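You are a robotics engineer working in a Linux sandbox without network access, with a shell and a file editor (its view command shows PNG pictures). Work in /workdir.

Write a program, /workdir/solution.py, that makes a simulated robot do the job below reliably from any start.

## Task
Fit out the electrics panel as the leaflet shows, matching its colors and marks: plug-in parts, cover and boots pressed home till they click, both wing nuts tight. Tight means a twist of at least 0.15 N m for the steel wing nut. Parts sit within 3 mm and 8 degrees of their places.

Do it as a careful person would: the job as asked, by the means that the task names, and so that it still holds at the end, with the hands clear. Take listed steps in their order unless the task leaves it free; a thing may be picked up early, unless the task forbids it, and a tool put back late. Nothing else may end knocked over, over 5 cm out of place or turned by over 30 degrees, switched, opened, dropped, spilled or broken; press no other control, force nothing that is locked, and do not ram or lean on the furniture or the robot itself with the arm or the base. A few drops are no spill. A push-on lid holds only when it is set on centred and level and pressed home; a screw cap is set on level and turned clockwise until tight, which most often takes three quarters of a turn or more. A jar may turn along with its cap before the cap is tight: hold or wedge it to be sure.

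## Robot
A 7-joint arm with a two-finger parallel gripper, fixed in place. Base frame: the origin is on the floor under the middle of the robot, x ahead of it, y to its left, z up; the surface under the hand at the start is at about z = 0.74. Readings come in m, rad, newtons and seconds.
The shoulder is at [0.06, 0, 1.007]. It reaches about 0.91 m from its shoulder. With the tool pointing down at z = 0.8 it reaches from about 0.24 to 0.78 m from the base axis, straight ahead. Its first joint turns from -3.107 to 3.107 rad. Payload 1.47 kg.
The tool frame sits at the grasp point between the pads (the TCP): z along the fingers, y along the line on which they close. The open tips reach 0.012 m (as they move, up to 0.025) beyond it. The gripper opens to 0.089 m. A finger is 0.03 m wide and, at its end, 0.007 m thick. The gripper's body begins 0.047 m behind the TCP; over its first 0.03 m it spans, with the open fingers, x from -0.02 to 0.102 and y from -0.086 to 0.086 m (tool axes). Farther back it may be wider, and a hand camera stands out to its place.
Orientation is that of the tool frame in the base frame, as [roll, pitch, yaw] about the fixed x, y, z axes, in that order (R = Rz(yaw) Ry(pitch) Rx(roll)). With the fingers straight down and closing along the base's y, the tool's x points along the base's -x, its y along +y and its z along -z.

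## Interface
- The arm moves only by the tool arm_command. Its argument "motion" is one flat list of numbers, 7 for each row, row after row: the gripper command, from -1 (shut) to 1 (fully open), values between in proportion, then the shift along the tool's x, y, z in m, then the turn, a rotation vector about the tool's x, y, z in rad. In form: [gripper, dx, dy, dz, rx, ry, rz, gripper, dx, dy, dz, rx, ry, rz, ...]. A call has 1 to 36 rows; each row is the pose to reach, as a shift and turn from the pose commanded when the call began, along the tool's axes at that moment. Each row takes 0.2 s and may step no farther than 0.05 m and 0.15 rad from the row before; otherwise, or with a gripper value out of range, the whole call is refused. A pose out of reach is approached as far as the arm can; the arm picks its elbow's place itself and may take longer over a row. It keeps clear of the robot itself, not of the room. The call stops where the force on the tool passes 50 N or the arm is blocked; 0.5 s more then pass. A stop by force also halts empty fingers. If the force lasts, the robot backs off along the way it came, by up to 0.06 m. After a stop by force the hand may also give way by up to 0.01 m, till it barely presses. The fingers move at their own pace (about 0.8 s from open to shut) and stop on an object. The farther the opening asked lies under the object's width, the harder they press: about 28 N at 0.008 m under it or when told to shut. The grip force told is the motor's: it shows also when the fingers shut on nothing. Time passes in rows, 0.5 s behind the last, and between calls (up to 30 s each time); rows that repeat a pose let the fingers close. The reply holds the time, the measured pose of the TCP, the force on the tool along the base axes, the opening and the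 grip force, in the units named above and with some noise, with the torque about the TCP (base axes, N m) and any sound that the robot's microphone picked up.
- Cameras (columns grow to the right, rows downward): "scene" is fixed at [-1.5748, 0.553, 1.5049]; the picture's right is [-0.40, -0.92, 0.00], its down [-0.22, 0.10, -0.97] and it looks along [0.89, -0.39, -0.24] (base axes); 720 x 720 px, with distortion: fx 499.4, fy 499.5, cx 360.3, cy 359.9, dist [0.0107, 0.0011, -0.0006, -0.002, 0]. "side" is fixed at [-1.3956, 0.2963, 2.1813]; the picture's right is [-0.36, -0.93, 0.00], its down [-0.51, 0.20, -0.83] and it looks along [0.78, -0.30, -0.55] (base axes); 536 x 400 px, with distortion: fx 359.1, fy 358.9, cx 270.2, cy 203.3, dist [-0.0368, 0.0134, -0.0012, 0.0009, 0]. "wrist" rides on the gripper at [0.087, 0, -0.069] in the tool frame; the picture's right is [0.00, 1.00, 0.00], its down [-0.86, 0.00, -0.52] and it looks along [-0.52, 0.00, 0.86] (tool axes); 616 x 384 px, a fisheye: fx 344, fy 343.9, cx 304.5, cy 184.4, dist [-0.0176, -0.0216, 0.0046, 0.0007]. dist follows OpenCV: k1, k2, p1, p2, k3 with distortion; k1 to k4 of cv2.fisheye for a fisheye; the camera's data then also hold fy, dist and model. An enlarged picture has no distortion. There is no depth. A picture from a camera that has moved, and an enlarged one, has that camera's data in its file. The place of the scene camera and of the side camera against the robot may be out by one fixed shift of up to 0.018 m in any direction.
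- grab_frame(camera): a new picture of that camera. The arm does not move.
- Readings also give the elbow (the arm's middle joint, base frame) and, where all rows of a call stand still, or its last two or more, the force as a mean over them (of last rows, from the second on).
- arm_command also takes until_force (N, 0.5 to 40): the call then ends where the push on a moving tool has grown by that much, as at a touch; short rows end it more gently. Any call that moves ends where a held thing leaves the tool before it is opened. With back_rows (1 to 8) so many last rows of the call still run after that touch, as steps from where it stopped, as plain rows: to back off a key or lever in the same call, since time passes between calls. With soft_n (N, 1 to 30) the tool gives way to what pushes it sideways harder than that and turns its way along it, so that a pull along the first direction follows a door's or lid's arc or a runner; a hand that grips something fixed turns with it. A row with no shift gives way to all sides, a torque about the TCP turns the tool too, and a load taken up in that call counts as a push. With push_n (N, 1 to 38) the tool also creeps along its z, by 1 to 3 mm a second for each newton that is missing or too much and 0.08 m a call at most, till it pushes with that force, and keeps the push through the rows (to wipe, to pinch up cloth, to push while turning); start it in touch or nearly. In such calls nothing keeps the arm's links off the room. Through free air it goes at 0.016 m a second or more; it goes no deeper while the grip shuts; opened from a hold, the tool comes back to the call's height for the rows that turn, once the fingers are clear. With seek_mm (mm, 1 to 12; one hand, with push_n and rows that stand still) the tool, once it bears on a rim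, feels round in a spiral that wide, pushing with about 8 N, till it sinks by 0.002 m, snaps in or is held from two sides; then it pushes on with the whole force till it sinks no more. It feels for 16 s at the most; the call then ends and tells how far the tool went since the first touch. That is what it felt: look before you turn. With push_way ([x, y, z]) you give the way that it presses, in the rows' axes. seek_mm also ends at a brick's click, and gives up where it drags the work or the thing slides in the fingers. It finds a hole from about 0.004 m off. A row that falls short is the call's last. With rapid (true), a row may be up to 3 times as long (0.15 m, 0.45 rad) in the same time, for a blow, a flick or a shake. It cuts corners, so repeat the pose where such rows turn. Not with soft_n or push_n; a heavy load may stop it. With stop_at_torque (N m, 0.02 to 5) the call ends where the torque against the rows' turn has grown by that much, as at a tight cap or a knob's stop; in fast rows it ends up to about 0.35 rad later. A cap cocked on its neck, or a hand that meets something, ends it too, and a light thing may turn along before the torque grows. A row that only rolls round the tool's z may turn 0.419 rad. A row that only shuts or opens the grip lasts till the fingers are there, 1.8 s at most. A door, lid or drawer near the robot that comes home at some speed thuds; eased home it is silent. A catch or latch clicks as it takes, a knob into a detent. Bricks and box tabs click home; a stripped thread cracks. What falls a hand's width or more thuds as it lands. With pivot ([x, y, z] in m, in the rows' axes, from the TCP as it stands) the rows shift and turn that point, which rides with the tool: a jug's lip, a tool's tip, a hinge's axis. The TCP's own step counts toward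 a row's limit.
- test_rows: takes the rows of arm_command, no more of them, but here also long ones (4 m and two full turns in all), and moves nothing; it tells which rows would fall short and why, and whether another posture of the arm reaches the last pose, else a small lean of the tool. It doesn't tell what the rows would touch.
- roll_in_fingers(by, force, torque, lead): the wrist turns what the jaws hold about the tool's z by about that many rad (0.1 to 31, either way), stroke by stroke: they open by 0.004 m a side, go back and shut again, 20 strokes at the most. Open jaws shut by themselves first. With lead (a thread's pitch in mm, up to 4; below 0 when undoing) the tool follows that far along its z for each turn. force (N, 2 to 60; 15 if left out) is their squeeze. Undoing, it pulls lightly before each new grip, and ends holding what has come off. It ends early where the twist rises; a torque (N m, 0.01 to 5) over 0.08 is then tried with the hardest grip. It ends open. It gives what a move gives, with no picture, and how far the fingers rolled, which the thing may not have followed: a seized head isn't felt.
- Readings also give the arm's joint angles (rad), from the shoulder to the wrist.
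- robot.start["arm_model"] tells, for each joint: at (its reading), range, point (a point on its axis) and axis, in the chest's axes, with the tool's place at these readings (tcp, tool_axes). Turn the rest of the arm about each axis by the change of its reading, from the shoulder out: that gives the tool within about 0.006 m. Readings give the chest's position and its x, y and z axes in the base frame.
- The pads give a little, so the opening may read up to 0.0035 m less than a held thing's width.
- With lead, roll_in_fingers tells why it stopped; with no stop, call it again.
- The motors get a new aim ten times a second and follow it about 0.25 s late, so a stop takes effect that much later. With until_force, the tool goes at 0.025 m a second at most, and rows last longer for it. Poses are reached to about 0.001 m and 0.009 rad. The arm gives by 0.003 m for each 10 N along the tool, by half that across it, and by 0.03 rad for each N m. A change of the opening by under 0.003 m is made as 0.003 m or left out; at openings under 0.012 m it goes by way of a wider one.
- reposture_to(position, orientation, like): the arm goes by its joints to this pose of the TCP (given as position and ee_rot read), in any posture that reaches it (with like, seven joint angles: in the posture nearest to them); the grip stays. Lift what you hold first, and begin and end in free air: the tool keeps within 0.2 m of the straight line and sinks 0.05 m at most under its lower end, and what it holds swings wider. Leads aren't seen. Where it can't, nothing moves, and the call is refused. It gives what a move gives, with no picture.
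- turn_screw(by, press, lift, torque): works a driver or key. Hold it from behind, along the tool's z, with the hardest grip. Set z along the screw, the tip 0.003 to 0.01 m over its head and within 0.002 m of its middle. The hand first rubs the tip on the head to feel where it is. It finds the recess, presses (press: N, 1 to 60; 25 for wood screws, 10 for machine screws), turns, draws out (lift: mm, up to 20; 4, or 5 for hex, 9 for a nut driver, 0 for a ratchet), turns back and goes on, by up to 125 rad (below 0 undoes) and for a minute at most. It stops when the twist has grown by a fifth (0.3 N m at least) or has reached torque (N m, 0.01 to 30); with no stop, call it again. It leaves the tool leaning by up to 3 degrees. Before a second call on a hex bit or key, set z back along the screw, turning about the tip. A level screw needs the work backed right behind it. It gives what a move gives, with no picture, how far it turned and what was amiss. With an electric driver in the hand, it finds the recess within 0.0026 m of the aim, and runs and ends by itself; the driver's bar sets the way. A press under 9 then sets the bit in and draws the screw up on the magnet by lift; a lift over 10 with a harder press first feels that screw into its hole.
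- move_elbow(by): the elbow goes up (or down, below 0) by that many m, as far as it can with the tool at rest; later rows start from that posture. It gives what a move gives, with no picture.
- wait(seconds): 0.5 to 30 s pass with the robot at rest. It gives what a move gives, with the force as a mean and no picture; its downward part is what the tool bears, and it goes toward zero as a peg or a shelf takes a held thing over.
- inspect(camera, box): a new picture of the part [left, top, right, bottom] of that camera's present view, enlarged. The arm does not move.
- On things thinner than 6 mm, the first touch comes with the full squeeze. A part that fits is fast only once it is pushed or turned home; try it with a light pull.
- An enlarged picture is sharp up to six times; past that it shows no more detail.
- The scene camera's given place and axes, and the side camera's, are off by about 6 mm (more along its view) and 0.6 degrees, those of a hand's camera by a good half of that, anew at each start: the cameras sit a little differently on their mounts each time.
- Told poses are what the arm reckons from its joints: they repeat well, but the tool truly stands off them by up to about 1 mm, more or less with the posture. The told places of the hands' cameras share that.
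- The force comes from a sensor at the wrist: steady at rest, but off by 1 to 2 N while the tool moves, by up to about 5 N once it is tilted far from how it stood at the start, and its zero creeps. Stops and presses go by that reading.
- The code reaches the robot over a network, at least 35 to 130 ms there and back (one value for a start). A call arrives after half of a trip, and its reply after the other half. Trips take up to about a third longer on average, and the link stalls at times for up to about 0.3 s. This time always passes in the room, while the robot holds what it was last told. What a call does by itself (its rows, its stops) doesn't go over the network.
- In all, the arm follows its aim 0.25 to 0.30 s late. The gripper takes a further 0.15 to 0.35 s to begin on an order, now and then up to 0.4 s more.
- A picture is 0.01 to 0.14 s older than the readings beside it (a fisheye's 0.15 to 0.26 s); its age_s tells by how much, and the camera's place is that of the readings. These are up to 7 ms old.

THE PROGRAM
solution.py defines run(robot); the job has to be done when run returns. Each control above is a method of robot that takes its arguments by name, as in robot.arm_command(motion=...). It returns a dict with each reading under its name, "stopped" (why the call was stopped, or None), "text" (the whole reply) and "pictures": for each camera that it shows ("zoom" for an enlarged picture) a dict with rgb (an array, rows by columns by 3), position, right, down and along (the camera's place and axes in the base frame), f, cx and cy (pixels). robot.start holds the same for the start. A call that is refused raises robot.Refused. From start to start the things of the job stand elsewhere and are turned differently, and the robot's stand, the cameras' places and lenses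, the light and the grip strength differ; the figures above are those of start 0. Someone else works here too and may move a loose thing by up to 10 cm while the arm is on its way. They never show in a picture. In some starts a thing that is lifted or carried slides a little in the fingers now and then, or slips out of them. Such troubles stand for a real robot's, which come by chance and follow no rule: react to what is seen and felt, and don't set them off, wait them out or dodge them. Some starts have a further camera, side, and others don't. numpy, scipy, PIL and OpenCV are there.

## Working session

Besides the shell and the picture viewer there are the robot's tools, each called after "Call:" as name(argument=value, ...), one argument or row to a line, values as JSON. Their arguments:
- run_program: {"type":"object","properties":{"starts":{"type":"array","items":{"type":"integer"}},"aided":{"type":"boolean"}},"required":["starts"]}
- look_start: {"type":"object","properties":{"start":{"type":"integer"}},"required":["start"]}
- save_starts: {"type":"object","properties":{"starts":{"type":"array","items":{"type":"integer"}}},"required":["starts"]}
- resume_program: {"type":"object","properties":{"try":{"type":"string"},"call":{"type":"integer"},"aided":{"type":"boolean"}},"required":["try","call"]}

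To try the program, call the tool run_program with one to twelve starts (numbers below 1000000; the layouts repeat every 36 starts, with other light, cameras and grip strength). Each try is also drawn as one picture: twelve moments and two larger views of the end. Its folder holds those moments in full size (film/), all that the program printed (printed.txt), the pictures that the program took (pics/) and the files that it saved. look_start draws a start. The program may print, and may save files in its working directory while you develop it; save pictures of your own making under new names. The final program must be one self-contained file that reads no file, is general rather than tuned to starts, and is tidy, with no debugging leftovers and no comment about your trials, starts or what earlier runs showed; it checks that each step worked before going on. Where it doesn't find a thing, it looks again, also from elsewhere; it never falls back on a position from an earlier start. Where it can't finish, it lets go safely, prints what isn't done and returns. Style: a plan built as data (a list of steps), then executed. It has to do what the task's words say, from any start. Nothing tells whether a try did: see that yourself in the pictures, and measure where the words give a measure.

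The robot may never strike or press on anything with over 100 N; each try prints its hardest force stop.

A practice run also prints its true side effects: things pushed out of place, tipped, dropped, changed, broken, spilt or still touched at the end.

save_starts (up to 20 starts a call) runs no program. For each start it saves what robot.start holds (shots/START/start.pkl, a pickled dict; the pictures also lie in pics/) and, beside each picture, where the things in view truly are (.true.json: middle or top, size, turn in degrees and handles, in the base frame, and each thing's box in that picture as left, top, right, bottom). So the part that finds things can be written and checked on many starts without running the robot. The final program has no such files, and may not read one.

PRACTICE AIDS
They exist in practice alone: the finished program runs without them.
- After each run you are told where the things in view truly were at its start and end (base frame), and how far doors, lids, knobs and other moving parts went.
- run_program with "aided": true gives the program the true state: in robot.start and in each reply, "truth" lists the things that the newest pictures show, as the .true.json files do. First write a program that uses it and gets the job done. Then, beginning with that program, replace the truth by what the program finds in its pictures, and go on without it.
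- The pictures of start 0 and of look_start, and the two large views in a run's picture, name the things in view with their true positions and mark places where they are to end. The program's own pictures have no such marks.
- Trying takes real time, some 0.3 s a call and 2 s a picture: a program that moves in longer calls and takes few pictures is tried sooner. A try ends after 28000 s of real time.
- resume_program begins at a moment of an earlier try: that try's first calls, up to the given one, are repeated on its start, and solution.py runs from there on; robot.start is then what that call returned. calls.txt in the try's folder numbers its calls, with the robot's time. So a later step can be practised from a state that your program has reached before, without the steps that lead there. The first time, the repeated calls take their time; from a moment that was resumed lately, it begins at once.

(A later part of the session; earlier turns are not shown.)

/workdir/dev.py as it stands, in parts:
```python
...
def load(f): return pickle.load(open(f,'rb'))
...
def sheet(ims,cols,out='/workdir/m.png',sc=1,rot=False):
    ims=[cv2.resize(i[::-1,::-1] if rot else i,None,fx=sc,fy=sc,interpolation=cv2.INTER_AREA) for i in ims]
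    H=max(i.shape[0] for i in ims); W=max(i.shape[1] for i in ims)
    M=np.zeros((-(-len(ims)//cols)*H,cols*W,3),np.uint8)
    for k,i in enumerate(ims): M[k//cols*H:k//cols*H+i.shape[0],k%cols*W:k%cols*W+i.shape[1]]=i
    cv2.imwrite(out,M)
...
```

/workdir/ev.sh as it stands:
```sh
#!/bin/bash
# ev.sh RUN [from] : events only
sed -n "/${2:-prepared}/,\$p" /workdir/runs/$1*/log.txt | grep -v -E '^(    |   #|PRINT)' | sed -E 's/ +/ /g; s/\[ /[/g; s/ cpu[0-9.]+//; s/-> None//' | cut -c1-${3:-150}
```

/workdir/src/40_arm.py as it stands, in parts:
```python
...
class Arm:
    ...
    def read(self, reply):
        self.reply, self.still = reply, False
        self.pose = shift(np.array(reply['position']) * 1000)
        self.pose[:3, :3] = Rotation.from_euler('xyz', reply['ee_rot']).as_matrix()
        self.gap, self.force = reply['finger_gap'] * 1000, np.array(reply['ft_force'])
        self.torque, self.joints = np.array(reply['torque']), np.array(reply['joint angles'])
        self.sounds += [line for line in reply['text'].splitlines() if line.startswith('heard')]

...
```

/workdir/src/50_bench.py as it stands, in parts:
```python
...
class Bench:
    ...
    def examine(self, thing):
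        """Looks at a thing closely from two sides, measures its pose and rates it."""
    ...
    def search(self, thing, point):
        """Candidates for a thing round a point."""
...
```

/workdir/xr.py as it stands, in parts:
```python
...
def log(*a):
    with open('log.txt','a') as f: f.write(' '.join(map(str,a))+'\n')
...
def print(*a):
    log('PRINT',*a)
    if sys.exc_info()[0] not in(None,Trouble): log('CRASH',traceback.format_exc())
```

```bash
cd /workdir; ./ev.sh 049_start72 'after step 15' 150 | head -60; sed -n '/after step 15/,/PRINT/p' runs/049_start84/log.txt | sed -E 's/ +/ /g; s/\[ /[/g; s/ cpu[0-9.]+//' | cut -c1-150 | tail -26
```

```text
=== snapshot 1281 after step 15 bar t 1757 real 1705 cpu 120 MB 339
examine(wing nut) -> 0.64 p[145.1 251.9 6.4] r[90. 0.2 29.8] TRUE[1.4 0. -0.3] tilt90
next_move(wing nut) -> move 3.8 w17 -> L10u p[-6.7 -24.7 57.5] r[90. 0. 0.]
take(wing nut)  pick L10u
bring() -> p[-6.7 -25. 57.5] r[90. 0. 0.] in-hand change p[-0.1 0.2 -0.1] r[0. 0. -0.] TRUE[-0.2 -0.7 0.5] tilt90
lower() -> 0.17
examine(wing nut) -> 0.40 p[-9.6 -23.8 57.6] r[90. -15.5 1. ] TRUE[1.2 0.1 -0.3] tilt90
next_move(wing nut) -> move 3.0 w34 -> L70u p[-6.8 11.3 51. ] r[0. -0. -150.]
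take(wing nut)  pick L25d R-15
bring() -> p[-7.5 12. 51. ] r[0. -0. -150.] in-hand change p[0.1 -0.1 0.1] r[0. -0. 0.] TRUE[0. 0. -0.7] tilt4
lower() -> 1.72
examine(wing nut) -> 0.33 p[-8.8 11.2 51. ] r[-0. -0. -150.2] TRUE[0.4 -0. 0.8] tilt0
search(wing nut) -> [10]
examine(wing nut) -> 0.21 p[-6.4 7. 57.5] r[90. 12.8 167.3] TRUE[0.2 -5.9 2.7] tilt0
examine(wing nut) -> 0.06 p[-244.3 6.3 1.7] r[90. 0.5 18.9] TRUE[43.1 55.5 4.7] tilt90
examine(wing nut) -> 0.32 p[-8.7 11.2 51. ] r[0. 0. 29.7] TRUE[0.3 -0.1 0.8] tilt0
overlook() -> [10]
examine(wing nut) -> 0.29 p[-8.7 11.1 51. ] r[0. 0. 30.] TRUE[0.2 -0. 0.8] tilt0
examine(wing nut) -> 0.04 p[-62.2 7.7 53.1] r[90. -2.2 -20.6] TRUE[32.3 47.8 7.2] tilt0
next_move(wing nut) -> move 0.5 w3 -> L0 p[70. 95. 103.] r[0. 0. 180.]
take(wing nut)  pick L0
bring TROUBLE the wing nut is not in the fingers
recover() 
examine(wing nut) -> 0.09 p[-8.9 13.6 57. ] r[-0. -0. -150.] TRUE[37.2 -65.7 -50.2] tilt180
search(wing nut) -> [13]
examine(wing nut) -> 0.19 p[55.6 85.9 103.3] r[90. -5.5 172.2] TRUE[47.7 -169.1 -88.1] tilt180
examine(wing nut) -> 0.23 p[-18.4 91.3 99.6] r[90. -2.5 42.7] TRUE[90.4 -113.6 -84.4] tilt180
examine(wing nut) -> 0.09 p[-20.7 -47.8 51.7] r[0. 0. 75.8] TRUE[2.2 -13.9 -44.9] tilt180
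search(wing nut) -> [10]
examine(wing nut) -> 0.27 p[-29.2 -58.5 13.5] r[0.1 0. 73.1] TRUE[0.6 -0.3 -6.6] tilt180
examine(wing nut) -> 0.06 p[-244.6 10. 1.5] r[90. 1.8 19.8] TRUE[45.8 52.9 5. ] tilt90
examine(wing nut) -> 0.28 p[-20.3 90.8 99.5] r[90. -5.2 44.7] TRUE[91.4 -112.2 -84.3] tilt180
overlook() -> [10]
examine(wing nut) -> 0.05 p[-62.5 8.1 52. ] r[90. -2.1 -15.6] TRUE[67.1 -16.6 -36.7] tilt180
examine(wing nut) -> 0.10 p[-54.4 1.1 47. ] r[90. 0.2 -47.7] TRUE[60.9 -16.3 -31.7] tilt180
examine(wing nut) -> 0.14 p[-152.7 -173.5 14.8] r[90. -7.4 -0.9] TRUE[0.9 174.4 0.6] tilt180
aside(wing nut) -> drag L0 p[-17. 91.3 124.1] r[-180. 0.1 0. ] g0 way [-0. -70. -0.]
next_move(wing nut) -> drag L0 p[-17. 91.3 124.1] r[-180. 0.1 0. ] g0 way [-0. -70. -0.]
drag(wing nut) 
examine(wing nut) -> 0.20 p[-13.4 13.5 57.5] r[90.1 2.3 91.7] TRUE[34.5 -68.5 -42.3] tilt180
search(wing nut) -> [10]
examine(wing nut) -> 0.25 p[-29.4 -58.6 13.3] r[0.1 0. 71.8] TRUE[0.6 -0.2 -6.4] tilt180
examine(wing nut) -> 0.26 p[-18.1 89.3 100.6] r[90. -1.7 41. ] TRUE[88.8 -112.1 -85.4] tilt180
examine(wing nut) -> 0.13 p[-5.6 85.6 103.6] r[90. -0.4 2.2] TRUE[79.6 -113.2 -88.4] tilt180
overlook() -> [10]
examine(wing nut) -> 0.09 p[-76.8 -21.7 47. ] r[90. 1.7 129.9] TRUE[59.5 -1.1 -31.7] tilt180
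examine(wing nut) -> 0.10 p[-154. -174.4 21.7] r[90. 2.8 -2.2] TRUE[1.3 176. -6.3] tilt180
examine(wing nut) -> 0.21 p[-140.3 -213.7 15.2] r[90. 2.5 -133.3] TRUE[-22. 188.3 0.2] tilt180
recover() 
examine(wing nut) -> 0.31 p[-18.1 -6.2 32.9] r[90. -0.7 139.3] TRUE[30.3 -53.5 -17.7] tilt180
aside TROUBLE there is no way to grip the wing nut
next_move TROUBLE there is no way to grip the wing nut
recover() 
examine(wing nut) -> 0.24 p[0.5 9.3 57.5] r[89.9 -1.3 -96.5] TRUE[34.1 -64. -42.3] tilt180
next_move(wing nut) -> move 3.0 w17 -> L0 p[-6.7 -24.7 57.5] r[90. 0. 0.]
take TROUBLE the wing nut is not in the fingers
recover() 
STEP FAILED 16 wing nut it went wrong 4 times
recover() 
=== snapshot 1626 end t 2307 real 2226 cpu 237 MB 339
 #1480 t2010 arm3 p[-5.2 -33.7 119.8] F[0.1 -0.1 -0.2] M[0.05 0.04 0. ] g2.8 
take(wing nut) -> None pick L0
 #1481 t2012 arm3 p[-5.1 -34.1 180.9] F[0.1 0.2 -0.3] M[0.01 0.04 -0.01] g2.8 
 #1482 t2016 rep p[69.7 95.2 180.7] F[-0.4 -0.5 -0.4] M[0.11 -0.04 0. ] g2.8 
 #1483 t2016 arm1 p[69.2 95.2 153.9] F[-0.3 -0.4 -0.4] M[0.09 -0.02 -0.01] g2.8 
bring() -> p[70.5 95.3 103. ] r[0. 0. -15.] in-hand change p[0. 0. 0.] r[0. 0. 0.] TRUE[0.6 0.7 0.4] tilt1
 #1487 t2019 arm1 p[70.1 95.6 148.4] F[0.2 -0.3 0.1] M[0.07 0.06 -0.01] g2.8 
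 #1488 t2021 arm5 {'until_force': 8} p[69.9 95.6 143.2] F[-0.1 -0.2 0.6] M[0.09 0.01 0. ] g2.8 stopped in row 4: FORCE 
lower() -> 6.28
 #1490 t2022 arm1 p[69.9 95.6 143.2] F[-1.9 -0.4 2.3] M[0.06 0.04 -0.02] g2.8 
 #1491 t2027 arm21 {'stop_at_torque': 0.25} p[70.1 94.6 142. ] F[1. -0.9 2.5] M[0.04 -0.01 -0.01] g2.8 
 #1492 t2029 arm4 p[70.2 94.6 142. ] F[1.7 -2.4 -1.6] M[0.14 0.02 0.01] g2.8 
 #1493 t2030 arm1 p[70.1 94.6 142. ] F[3.1 -0.2 -6.3] M[0.2 -0.02 0.02] g2.8 
 #1494 t2034 arm18 {'stop_at_torque': 0.25} p[69.5 95.8 143.5] F[-0.2 2.1 -0.6] M[0.16 0.06 0.01] g3.2 
 #1496 t2036 arm1 p[69.4 95.8 143.5] F[-0.8 -0.6 6. ] M[0.06 0.1 0.02] g2.8 
 #1497 t2041 arm21 {'stop_at_torque': 0.25} p[69.7 94.4 142.6] F[0.2 1. 5.7] M[-0.14 -0.02 0.01] g2.8 
 #1498 t2043 arm4 p[69.7 94.4 142.6] F[1.5 1.8 1.9] M[0.05 -0.02 0.01] g2.8 
 #1499 t2044 arm1 p[69.7 94.4 142.6] F[2.7 3.7 -2.5] M[0.13 -0.06 0.01] g2.8 
 #1500 t2048 arm18 {'stop_at_torque': 0.25} p[69.6 95.4 143.5] F[-0.2 3. -0.1] M[0.11 0. -0.03] g2.8 
 #1502 t2050 arm1 p[69.6 95.4 143.4] F[-0.7 -0.1 6.5] M[0. 0.04 -0.01] g2.8 
 #1503 t2054 arm21 {'stop_at_torque': 0.25} p[69.8 94.5 142.4] F[-0.3 -0.6 6.7] M[0.2 -0.01 0.01] g2.8 
 #1504 t2056 arm4 p[69.8 94.5 142.4] F[1.2 1.8 2.5] M[0.15 -0.06 0.01] g2.8 
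 #1505 t2057 arm1 p[69.8 94.5 142.4] F[2.5 3.9 -1.9] M[0.2 -0.09 0.01] g2.8 
 #1506 t2061 arm18 {'stop_at_torque': 0.25} p[69.6 95.6 143.4] F[0.5 3.3 -0.3] M[0.14 0.04 -0.03] g2.8 
start TROUBLE the wing nut does not take its thread
PRINT trying again: the wing nut does not take its thread
```

```bash
cd /workdir; cat t50.py; cat > /tmp/a.py <<'E'
exec(open('/workdir/dev.py').read())
import re
ims=[]
for run in ('049_start72','049_start101','049_start93'):
    L=open('/workdir/runs/%s/log.txt'%run).read().split('\n'); last=[]
    for l in L:
        m=re.match(r'   #(\d+) ',l)
        if m: last.append(int(m.group(1)))
        if l.startswith('examine(wing nut)'):
            t=np.array(re.search(r'TRUE\[(.*?)\]',l).group(1).split(),float); tilt=int(re.search(r'tilt(\d+)',l).group(1))
            if np.linalg.norm(t[:2])<3 and tilt!=90 and len(ims)<12:
                fs=[f for f in sorted(glob.glob('/workdir/runs/%s/v*.pkl'%run)) if int(f[-8:-4])<=last[-1]+2][-2:]
                if run.endswith('72') and len(ims) in(2,) and tilt==0: continue
                if run.endswith('72') and len(ims)>=4: continue
                print(run,l[:100])
                for f in fs: ims.append(cv2.resize(cv2.imread(f[:-3]+'jpg'),(400,400)))
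sheet(ims,4)
E
python3 /tmp/a.py
```

```text
# examine cases
exec(open('t47.py').read().split("if __name__")[0])
def exams(pattern):
    out=[]
    for d in sorted(glob.glob('/workdir/runs/'+pattern)):
        L=open(d+'/log.txt').read().split('\n'); last=0
        S=sorted(int(re.findall(r'state(\d+)',f)[0]) for f in glob.glob(d+'/state*.pkl')); V=sorted(int(f[-8:-4]) for f in glob.glob(d+'/v*.pkl'))
        prev=''
        for l in L:
            m=re.match(r'   #(\d+) ',l)
            if m: last=int(m.group(1)); continue
            m=re.match(r'examine\((.*?)\) -> (\S+) p\[(.*?)\] r\[(.*?)\](?: TRUE\[(.*?)\] tilt(\d+))?',l)
            if m and S and last>S[0]:
                b=min(v for v in V if v>last); a=max(v for v in V if v<b)
                f=lambda s:np.array(s.split(),float)
                out.append(dict(dir=d,name=m.group(1),merit=float(m.group(2)),p=f(m.group(3)),r=f(m.group(4)),err=f(m.group(5)) if m.group(5) else None,tilt=m.group(6) and int(m.group(6)),views=(a,b),state=max(s for s in S if s<=last),prev=prev))
            if l and l[0]!=' ': prev=l.split('(')[0]
    return out
def exsetup(c):
    j=state(c['dir']+'/state%d.pkl'%c['state']); b=j.bench; T=shift(c['p']); T[:3,:3]=Rotation.from_euler('xyz',c['r']*DEG).as_matrix(); T=b.panel.pose@T
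    ts=[t for t in b.things if t.name==c['name'] and (not t.fixed or c['name'] in('pad','bar','battery'))] or [t for t in b.things if t.name==c['name']]
    t=j.hands.load if j.hands.load in ts else min(ts,key=lambda t:0 if t.pose is None else apart(t.pose,T)[0]); t.pose=T
    V=[loadview(c['dir']+'/v%04d.pkl'%n,j) for n in c['views']]
    for v in V: v.discount(PANEL,b.panel.pose)
    return j,t,V
if __name__=='__main__':
    E=exams('049_*'); bad=[]
    for c in E:
        if c['tilt'] is None: continue
        R=Rotation.from_euler('xyz',c['r']*DEG).as_matrix(); tilt=np.arccos(R[2,2])/DEG
        if c['merit']>0.3 and (abs(tilt-c['tilt'])>5 or np.linalg.norm(c['err'][:2])>2.2 or abs(c['err'][2])>3):
            bad.append(c); print(len(bad)-1,c['dir'][-3:],c['views'],c['name'],c['merit'],c['p'],'tilt %.0f true %d'%(tilt,c['tilt']),c['err'])
    print(len(E))
049_start72 examine(wing nut) -> 0.33 p[-8.8 11.2 51. ] r[  -0.    -0.  -150.2] TRUE[ 0.4 -0.   0.8] tilt0 cpu0.
049_start72 examine(wing nut) -> 0.27 p[-29.2 -58.5  13.5] r[ 0.1  0.  73.1] TRUE[ 0.6 -0.3 -6.6] tilt180 cpu0.7
049_start101 examine(wing nut) -> 0.28 p[-157.6  166.7    6.5] r[ 90.  -13.6 -98.3] TRUE[ 1.5 -1.5 -0.9] tilt122 
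049_start101 examine(wing nut) -> 0.30 p[-155.7  167.7    8.3] r[102.4   3.6 -88. ] TRUE[-0.5 -1.2 -0.9] tilt122 
049_start101 examine(wing nut) -> 0.31 p[-155.7  168.1    7.9] r[ 99.3   2.9 -87.5] TRUE[-0.5 -1.5 -0.9] tilt122 
049_start101 examine(wing nut) -> 0.52 p[-5.4 10.1 51. ] r[  0.   -0.  179.1] TRUE[-0.7 -0.3  0.2] tilt0 cpu0.7
```

View /workdir/m.png

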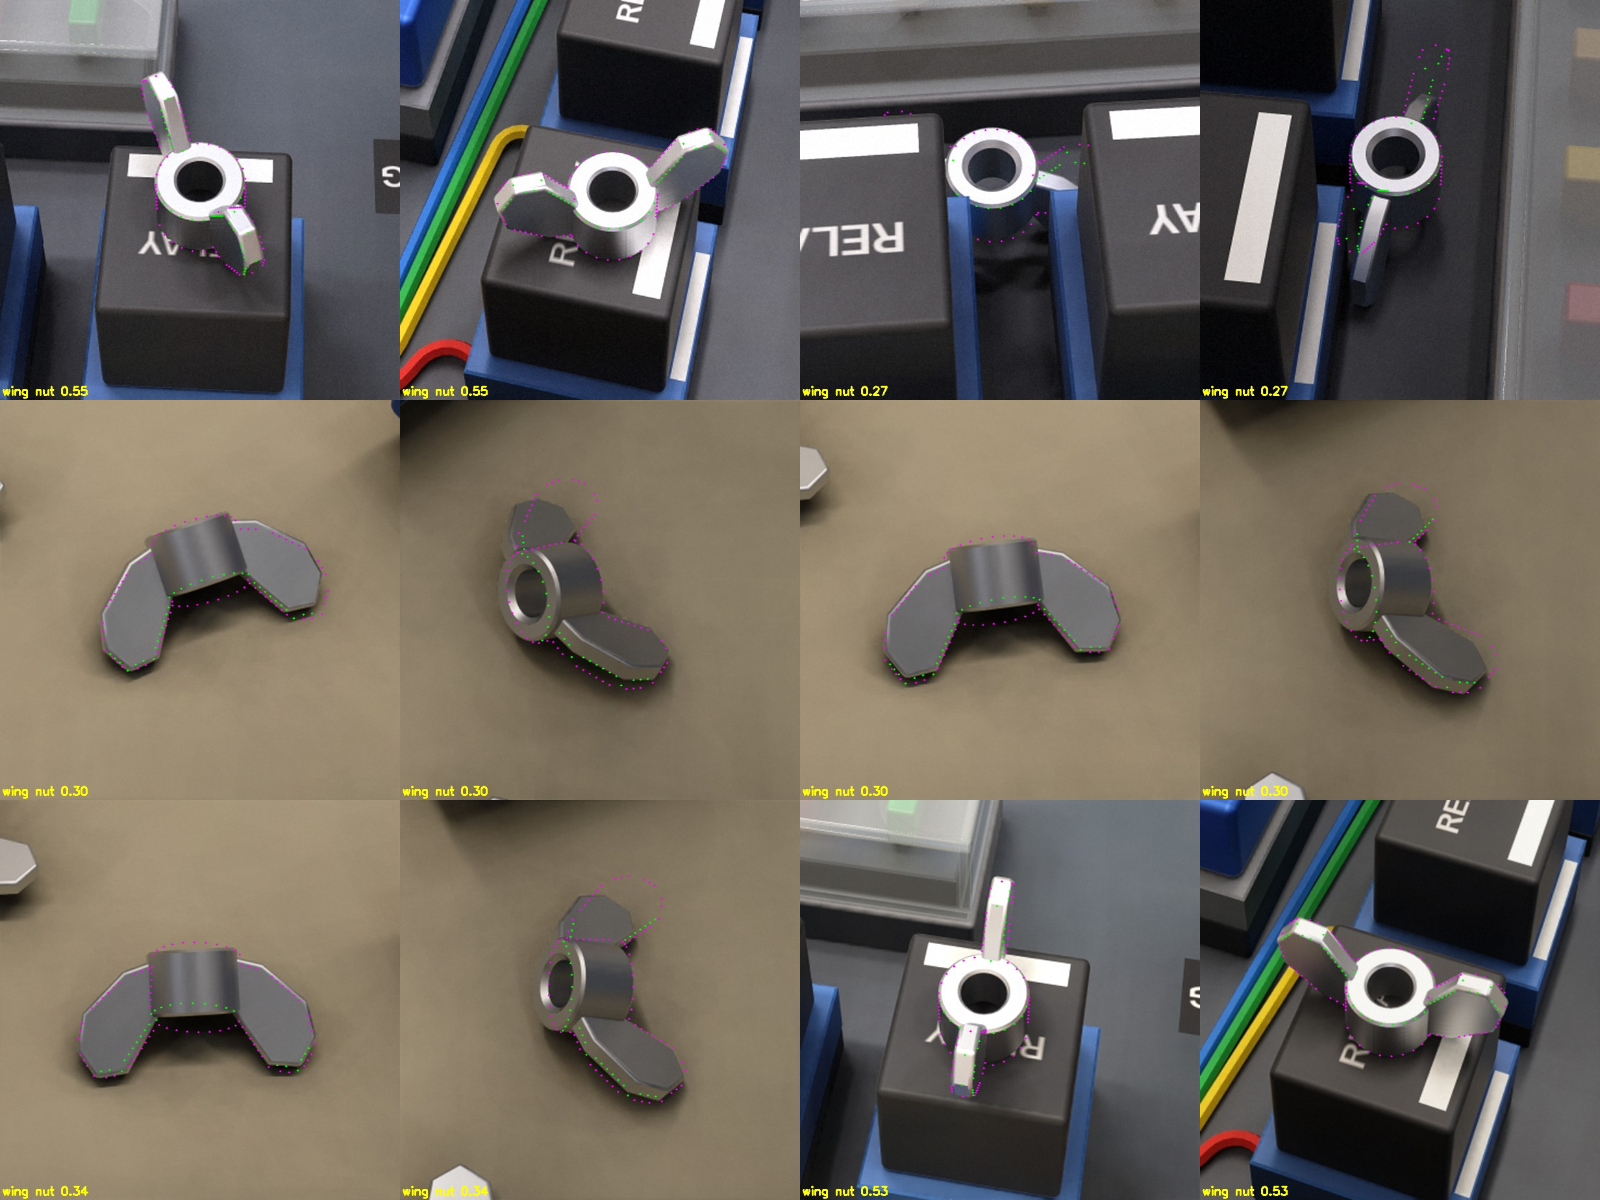

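```bash
cd /workdir; ./ev.sh 049_start83 'after step 8' 150 | sed -n '1,/after step 10/p' | grep -v '^lower' | head -60; ./ev.sh 049_start72 'after step 4' 150 | sed -n '1,/after step 6/p' | grep -v '^lower' | head -40
```

```text
=== snapshot 759 after step 8 yellow fuse t 1149 real 1239 cpu 142 MB 330
examine(rack) -> 0.72 p[-150.5 -284.5 -0. ] r[0.1 0.1 -0. ]
examine(beige fuse) -> 0.61 p[-160.5 -46.9 2.7] r[90.1 -0. 72.6] TRUE[-0.9 -0.1 -0.4] tilt90
next_move(beige fuse) -> move 1.2 w19 -> L0 p[-67.2 -109.3 28.5] r[90. 0. -45.]
take TROUBLE the beige fuse is not where it was
recover() 
examine(rack) -> 0.73 p[-150.6 -284.6 -0. ] r[0.1 0.1 0. ]
examine(beige fuse) -> 0.64 p[-160.6 -46.7 2.7] r[90.1 -0. 72.6] TRUE[-0.8 -0.2 -0.4] tilt90
next_move(beige fuse) -> move 1.2 w19 -> L0 p[-67.2 -109.3 28.5] r[90. 0. -45.]
take TROUBLE the beige fuse is not where it was
recover() 
examine(rack) -> 0.72 p[-150.4 -284.4 -0. ] r[0.1 0.1 -0. ]
examine(beige fuse) -> 0.64 p[-160.4 -46.5 2.7] r[90.1 -0. 72.5] TRUE[-0.8 -0.5 -0.4] tilt90
next_move(beige fuse) -> move 1.2 w19 -> L0 p[-67.2 -109.3 28.5] r[90. 0. -45.]
take(beige fuse)  pick L0
bring() -> p[-67.4 -109.7 28.5] r[90. 0. -45.1] in-hand change p[-0.3 -0. -0.3] r[0. 0. -0.] TRUE[-0.3 0.4 -0.7] tilt90
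examine(beige fuse) -> 0.63 p[-66.5 -109.7 28.6] r[90. 0.1 -44.6] TRUE[-1.2 -0.3 -0.4] tilt90
next_move(beige fuse) -> move 3.0 w19 -> L70u p[-150.3 -269.4 15. ] r[0.1 0.1 -0. ]
take(beige fuse)  pick L20d
bring() -> p[-150.6 -268.2 15. ] r[0.1 0.1 -0. ] in-hand change p[0.4 0. 0.4] r[0. -0. -0.] TRUE[0.3 -0.3 -0.9] tilt0
examine(beige fuse) -> 0.56 p[-150.6 -269.5 15. ] r[0.1 0.1 -0.2] TRUE[-0.3 -0.9 -1.7] tilt0
next_move(beige fuse) -> move 0.5 w5 -> L0 p[-62. -69. 26.] r[0. 0. 180.]
take(beige fuse)  pick L0
bring TROUBLE the arm fell short (the held thing left the tool; the commanded pose is now the measured one)
recover() 
examine(rack) -> 0.70 p[-150.6 -285.6 -0. ] r[0.1 0.1 0.1]
examine(beige fuse) -> 0.58 p[-150.4 -271. 15. ] r[0.1 0.1 0.6] TRUE[-0.5 0. -1.7] tilt0
next_move(beige fuse) -> move 0.5 w5 -> L0 p[-62. -69. 26.] r[0. 0. 180.]
take(beige fuse)  pick L0
bring() -> p[-62.3 -68.4 26.1] r[0. -0. -180.] in-hand change p[0. 0. 0.] r[0. 0. 0.] TRUE[-0.1 0. -1.5] tilt0
=== snapshot 901 after step 9 beige fuse t 1346 real 1400 cpu 153 MB 330
examine(rack) -> 0.68 p[-150.4 -287.6 -0. ] r[0.1 0.1 0.6]
examine(blue fuse) -> 0.70 p[-37.5 261. 2.8] r[90. 0.1 -45.2] TRUE[-0.7 -0.3 -0.4] tilt90
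next_move(blue fuse) -> move 1.2 w19 -> L0 p[-67.2 -109.3 28.5] r[90. 0. -45.]
take(blue fuse)  pick L0
bring TROUBLE the blue fuse is not in the fingers
recover() 
examine(rack) -> 0.69 p[-150.6 -287.6 -0. ] r[0.1 0.1 0.6]
examine(blue fuse) -> 0.00 p[-37.5 261.2 2.8] r[90. 0.1 -45.4]
search(blue fuse) -> [9]
examine(blue fuse) -> 0.74 p[-143.2 -99. 2.7] r[90.1 0. 44.5] TRUE[-0.5 -0.3 -0.4] tilt90
next_move(blue fuse) -> move 1.2 w19 -> L0 p[-67.2 -109.3 28.5] r[90. 0. -45.]
take(blue fuse)  pick L0
bring() -> p[-67.5 -109.7 28.5] r[90. 0. -45.1] in-hand change p[-0.2 -0.1 -0.2] r[0. 0. -0.] TRUE[-0.1 0.4 -0.5] tilt90
examine(blue fuse) -> 0.68 p[-66.2 -109.6 28.6] r[90. 0.1 -45.1] TRUE[-1.4 -0.6 -0.4] tilt90
next_move(blue fuse) -> move 3.0 w19 -> L70u p[-150.7 -272.6 15. ] r[0.1 0.1 0.6]
take(blue fuse)  pick L20d
bring() -> p[-150.6 -271.6 15. ] r[0.1 0.1 0.6] in-hand change p[2.1 -0. 5.8] r[-0. -0. 0.] TRUE[-2.7 2.8 -0.4] tilt1
recover() 
examine(rack) -> 0.72 p[-150.5 -287.7 -0. ] r[0.1 0.1 0.6]
examine(blue fuse) -> 0.00 p[-40.3 260. 29. ] r[90. 0.1 -15. ]
search(blue fuse) -> [10]
examine(blue fuse) -> 0.72 p[5.7 265.8 2.8] r[89.9 -0. -135.4] TRUE[-0.9 -0.2 -0.4] tilt90
next_move(blue fuse) -> move 1.3 w19 -> L0 p[-67.2 -109.3 28.5] r[90. 0. -45.]
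take(blue fuse)  pick L0
bring() -> p[-67.4 -110.1 28.5] r[90. -0. -45.] in-hand change p[0.3 -0. 0.3] r[-0. 0. 0.] TRUE[-0.4 0.2 -0.9] tilt90
examine(blue fuse) -> 0.68 p[-67. -110.4 28.6] r[90. 0.1 -44.6] TRUE[-1.4 -0.5 -0.4] tilt90
next_move(blue fuse) -> move 2.9 w19 -> L70u p[-151.2 -212.7 15. ] r[0.1 0.1 0.6]
take(blue fuse)  pick L20d
bring() -> p[-151. -211.4 15. ] r[0. 0.1 0.6] in-hand change p[0.3 -0. 0.3] r[0. -0. -0.] TRUE[0.5 -0.8 -0.4] tilt0
=== snapshot 256 after step 4 relay t 364 real 469 cpu 46 MB 330
examine(flasher) -> 0.80 p[-82.4 -214.5 15.2] r[-89.9 0.7 93.1] TRUE[0.3 -0.3 0.1] tilt91
next_move(flasher) -> move 2.1 w30 -> L70u p[-6. -124. 30.] r[0. 0. 0.]
take TROUBLE the flasher is not in the fingers
recover() 
examine(flasher) -> 0.79 p[-64.1 -212.2 15.1] r[-89.9 3.7 92.4] TRUE[0.2 0.1 0.2] tilt91
next_move(flasher) -> move 2.2 w30 -> L70u p[-6. -124. 30.] r[0. 0. 0.]
take(flasher)  pick L20d R-3
bring() -> p[-6.3 -122.9 26. ] r[-0. -0. 0.] in-hand change p[0.3 -0.1 0.3] r[-0. 0. -0.1] TRUE[0.8 -0.7 -0.4] tilt1
press(flasher) -> True
=== snapshot 316 after step 5 flasher t 448 real 543 cpu 51 MB 330
examine(rack) -> 0.72 p[-149.9 -287.5 0.1] r[0. 0.1 -0. ]
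examine(green fuse) -> 0.75 p[31.3 -345.7 2.5] r[90. 0.1 -4.6] TRUE[0.1 0.4 0.7] tilt90
next_move(green fuse) -> move 1.2 w19 -> L0 p[-67.2 -109.3 28.5] r[90. 0. -45.]
take(green fuse)  pick L0
bring TROUBLE the green fuse is not in the fingers
recover() 
examine(rack) -> 0.71 p[-149.9 -287.4 0.1] r[0. 0.1 -0. ]
examine(green fuse) -> 0.00 p[31.1 -346.7 2.5] r[90. 0.1 -4.7] TRUE[-181.5 37.2 0.7] tilt90
search(green fuse) -> [13]
examine(green fuse) -> 0.73 p[-73.3 -191.8 2.6] r[90. 0. 22.1] TRUE[0.9 0.3 0.7] tilt90
next_move(green fuse) -> move 1.2 w19 -> L0 p[-67.2 -109.3 28.5] r[90. 0. -45.]
take(green fuse)  pick L0
bring() -> p[-67.4 -109.4 28.5] r[90. 0. -45.1] in-hand change p[0.4 0. 0.4] r[-0. -0. 0.] TRUE[-0.1 0.2 0.3] tilt90
examine(green fuse) -> 0.70 p[-67.2 -108.5 28.5] r[90. 0. -45.1] TRUE[0.2 -0.2 0.7] tilt90
next_move(green fuse) -> move 3.0 w19 -> L70u p[-149.8 -212.4 15.1] r[0. 0.1 -0. ]
take(green fuse)  pick L20d
bring() -> p[-149.9 -212.6 15.1] r[0. 0.1 -0. ] in-hand change p[0.1 0. 0.1] r[0. 0. -0.] TRUE[-0.3 -0.1 0.1] tilt0
examine(green fuse) -> 0.62 p[-149.9 -209.7 14.3] r[15.4 0.1 0.3] TRUE[1.7 -1.5 0.3] tilt0
next_move(green fuse) -> move 2.6 w5 -> L0 p[-62. -12. 26.] r[0. 0. 180.]
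take(green fuse)  pick L16 R15
bring() -> p[-62.1 -12.2 26. ] r[0. 0. 180.] in-hand change p[0. 0. 0.] r[0. 0. 0.] TRUE[-0.9 -1. 0.5] tilt1
=== snapshot 439 after step 6 green fuse t 625 real 710 cpu 67 MB 330
```

```bash
cd /workdir; grep -B12 -A3 'bring TROUBLE the arm fell short (the held' runs/049_start83/log.txt | sed -E 's/ +/ /g; s/\[ /[/g; s/ cpu[0-9.]+//' | cut -c1-150; for s in 83 72; do grep -B8 'bring TROUBLE the .* fuse is not in' runs/049_start$s/log.txt | sed -E 's/ +/ /g; s/\[ /[/g; s/ cpu[0-9.]+//' | cut -c1-150; done;  grep -B4 -A3 'thud' runs/049_start83/log.txt | sed -E 's/ +/ /g; s/\[ /[/g; s/ cpu[0-9.]+//' | cut -c1-150; grep -B6 'take TROUBLE the flasher' runs/049_start72/log.txt | sed -E 's/ +/ /g; s/\[ /[/g; s/ cpu[0-9.]+//' | cut -c1-150; python3 - <<'E'
import glob,re,pickle
out=[]
for d in glob.glob('/workdir/runs/049*'):
    L=open(d+'/log.txt').read().split('\n'); nums=[]
    for l in L:
        m=re.match(r'   #(\d+) t\d+ (\S+)',l)
        if m: nums.append(int(m.group(1)))
        if l.startswith('take'):
            import os
            c=[n for n in range(nums[-1]-7,nums[-1]+3) if os.path.exists(d+'/v%04d.pkl'%n)]
            c=[n for n in c if n<nums[-1]] if 'where it was' not in l else c
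            if c:
                f=pickle.load(open(d+'/v%04d.pkl'%c[-1],'rb'))['fits']
                if f: out.append((round(float(f[0][0]),2),f[0][1],'X' if 'where it' in l else ''))
print(sorted(out)[:30])
E
```

```text
 #847 t1270 rep p[-144.1 -259. 147.3] F[-0.4 0.2 0.4] M[-0.03 -0.07 0.02] g28.1 
examine(beige fuse) -> 0.56 p[-150.6 -269.5 15. ] r[0.1 0.1 -0.2] TRUE[-0.3 -0.9 -1.7] tilt0
next_move(beige fuse) -> move 0.5 w5 -> L0 p[-62. -69. 26.] r[0. 0. 180.]
 #850 t1274 arm2 p[-144.2 -259.1 147.1] F[-0.4 0.4 0.4] M[-0.06 -0.08 0.03] g14.0 
 #851 t1279 rep p[-150.5 -269.3 77.3] F[-0.3 0.1 0.4] M[-0.04 -0.05 0.02] g14.0 
 #854 t1281 arm1 p[-151.6 -269.9 69.7] F[0. 0.3 0.5] M[-0.05 0. 0.02] g14.0 
 #855 t1283 arm6 {'until_force': 6} p[-152.3 -270.7 42.7] F[-0.2 0.3 0.5] M[-0.05 -0.03 0.04] g14.0 
 #856 t1285 arm2 p[-152.3 -270.7 42.7] F[-0.1 0.3 0.6] M[-0.06 -0.01 0.03] g5.2 
 #857 t1286 arm3 p[-152.3 -270.4 77.5] F[0.2 0.3 0.8] M[-0.07 0.03 0.03] g5.2 
take(beige fuse) -> None pick L0
 #858 t1287 arm1 p[-152.6 -270.3 88.7] F[-0.3 0.4 0.2] M[-0.08 -0.03 0.03] g0.0 
 #859 t1288 rep p[-152.3 -270.7 88.8] F[0.1 0.3 0.5] M[-0.06 0.02 0.04] g0.0 the held thing left the tool 
bring TROUBLE the arm fell short (the held thing left the tool; the commanded pose is now the measured one)
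PRINT trying again: the arm fell short (the held thing left the tool; the commanded pose is now the measured one)
 #860 t1289 arm3 p[-152.5 -270.5 124. ] F[-0.1 0.3 0.4] M[-0.06 -0.01 0.03] g0.0 
recover() -> None
 #918 t1373 arm1 p[-43.4 255.4 53.4] F[-0.3 0.1 0.2] M[-0.01 -0.04 0.03] g28.1 
 #919 t1375 arm6 {'until_force': 6} p[-43.4 255. 25.8] F[-0.3 0.4 0.4] M[-0.06 -0.04 0.03] g28.1 
 #920 t1376 arm2 p[-43.4 255. 25.7] F[0.1 0.3 0.4] M[-0.05 0.02 0.03] g18.7 
 #921 t1378 arm3 p[-43.4 254.9 60.8] F[-0.4 0.2 0. ] M[-0.04 -0.06 0.03] g18.7 
take(blue fuse) -> None pick L0
 #922 t1379 arm3 p[-43.5 255.1 129.5] F[0.2 0.5 0.6] M[-0.08 0.03 0.02] g18.7 
 #923 t1381 rep p[-71.4 -113.2 129.3] F[-0.3 0.2 0.3] M[-0.03 -0.04 0.04] g18.7 
 #924 t1382 arm3 p[-72. -113.6 65.7] F[0.1 0.5 0.6] M[-0.07 -0.01 0.02] g10.1 stopped in row 3: the held thing left the tool 
bring TROUBLE the blue fuse is not in the fingers
 #333 t472 arm1 p[31. -353.6 53.2] F[0.4 0.7 0. ] M[-0.09 0.05 0.01] g27.9 
 #334 t474 arm6 {'until_force': 6} p[31. -354.1 26.3] F[0.2 0.6 0.2] M[-0.08 0.03 0. ] g27.9 
 #335 t476 arm2 p[31. -354.1 26.3] F[0.1 0.7 0.3] M[-0.09 0.01 0.01] g18.9 
 #336 t477 arm3 p[30.7 -353.8 60.5] F[0.1 0.1 -0.3] M[0. 0.03 0. ] g18.9 
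take(green fuse) -> None pick L0
 #337 t478 arm1 p[30.4 -353.4 90. ] F[0.5 0.8 -0.1] M[-0.11 0.06 0.01] g18.9 
 #338 t481 rep p[-72.8 -114.7 89.3] F[0.2 0.2 0.2] M[-0.02 0.03 0. ] g8.1 the held thing left the tool 
 #339 t482 arm1 p[-72.7 -115.4 66.1] F[0.5 0.2 0. ] M[-0.03 0.06 0. ] g8.1 
bring TROUBLE the green fuse is not in the fingers
PRINT trying again: the blue fuse does not go in
 #1013 t1510 arm3 p[-151.6 -250.3 88. ] F[0.1 0.4 0.9] M[0. 0. -0.04] g18.7 
 #1014 t1511 arm4 p[-151.8 -249.3 179.3] F[-0.2 0.4 0.2] M[-0.08 -0.07 -0.02] g18.7 
 #1015 t1513 rep p[-107.8 -12.5 180.3] F[0. 0.2 0.6] M[-0.04 -0.01 0.01] g18.7 
 #1016 t1515 rep p[-58.8 236.6 177. ] F[-0.2 0.3 0.6] M[-0.09 -0.02 0.02] g8.5 the held thing left the tool heard: thud
 #1017 t1518 arm5 p[-61.1 234.2 50.8] F[-0.3 -0.1 0.6] M[-0.03 -0.01 0.02] g8.5 
 #1018 t1519 arm2 p[-61.1 233. 89. ] F[-0.4 0.4 0.8] M[-0.11 -0.04 0. ] g8.5 
 #1019 t1520 rep p[-46.4 235.3 89.6] F[-0.2 0.1 0.9] M[-0.06 -0.03 0.02] g8.5 
 #264 t378 rep p[-103.4 -214.1 89.9] F[0.3 0.2 0.2] M[-0.03 0.05 0.02] g38.7 
 #265 t379 arm1 p[-103. -215. 67.7] F[0.2 0.7 0. ] M[-0.09 0.02 0. ] g38.7 
 #268 t382 arm1 p[-103.6 -215.3 58.9] F[0.2 0.4 -0.3] M[-0.05 0.02 0.01] g38.7 
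 #269 t383 arm6 {'until_force': 6} p[-102.5 -215.1 32.2] F[0.2 0.3 0.1] M[-0.06 0.03 0.01] g38.7 
 #270 t385 arm2 p[-102.5 -215. 32.3] F[0.1 0.4 0.4] M[-0.04 0.01 0. ] g30.0 
 #271 t386 arm3 p[-103.5 -214.9 67.5] F[0.4 0.5 -0.2] M[-0.07 0.05 0.01] g20.0 stopped in row 3: the held thing left the tool 
take TROUBLE the flasher is not in the fingers
[(0.18, 'wing nut', ''), (0.22, 'cover', ''), (0.24, 'black boot', 'X'), (0.26, 'beige fuse', ''), (0.26, 'beige fuse', 'X'), (0.27, 'beige fuse', 'X'), (0.28, 'beige fuse', ''), (0.29, 'ignition unit', ''), (0.3, 'wing nut', ''), (0.31, 'beige fuse', ''), (0.32, 'beige fuse', ''), (0.33, 'green fuse', ''), (0.33, 'white fuse', ''), (0.34, 'ignition unit', ''), (0.35, 'beige fuse', ''), (0.35, 'beige fuse', ''), (0.35, 'wing nut', ''), (0.36, 'beige fuse', ''), (0.36, 'green fuse', ''), (0.36, 'white fuse', ''), (0.37, 'blue fuse', ''), (0.37, 'green fuse', ''), (0.37, 'yellow fuse', ''), (0.38, 'beige fuse', ''), (0.38, 'beige fuse', ''), (0.38, 'beige fuse', ''), (0.38, 'beige fuse', ''), (0.38, 'ignition unit', ''), (0.38, 'red fuse', ''), (0.38, 'white fuse', '')]
```

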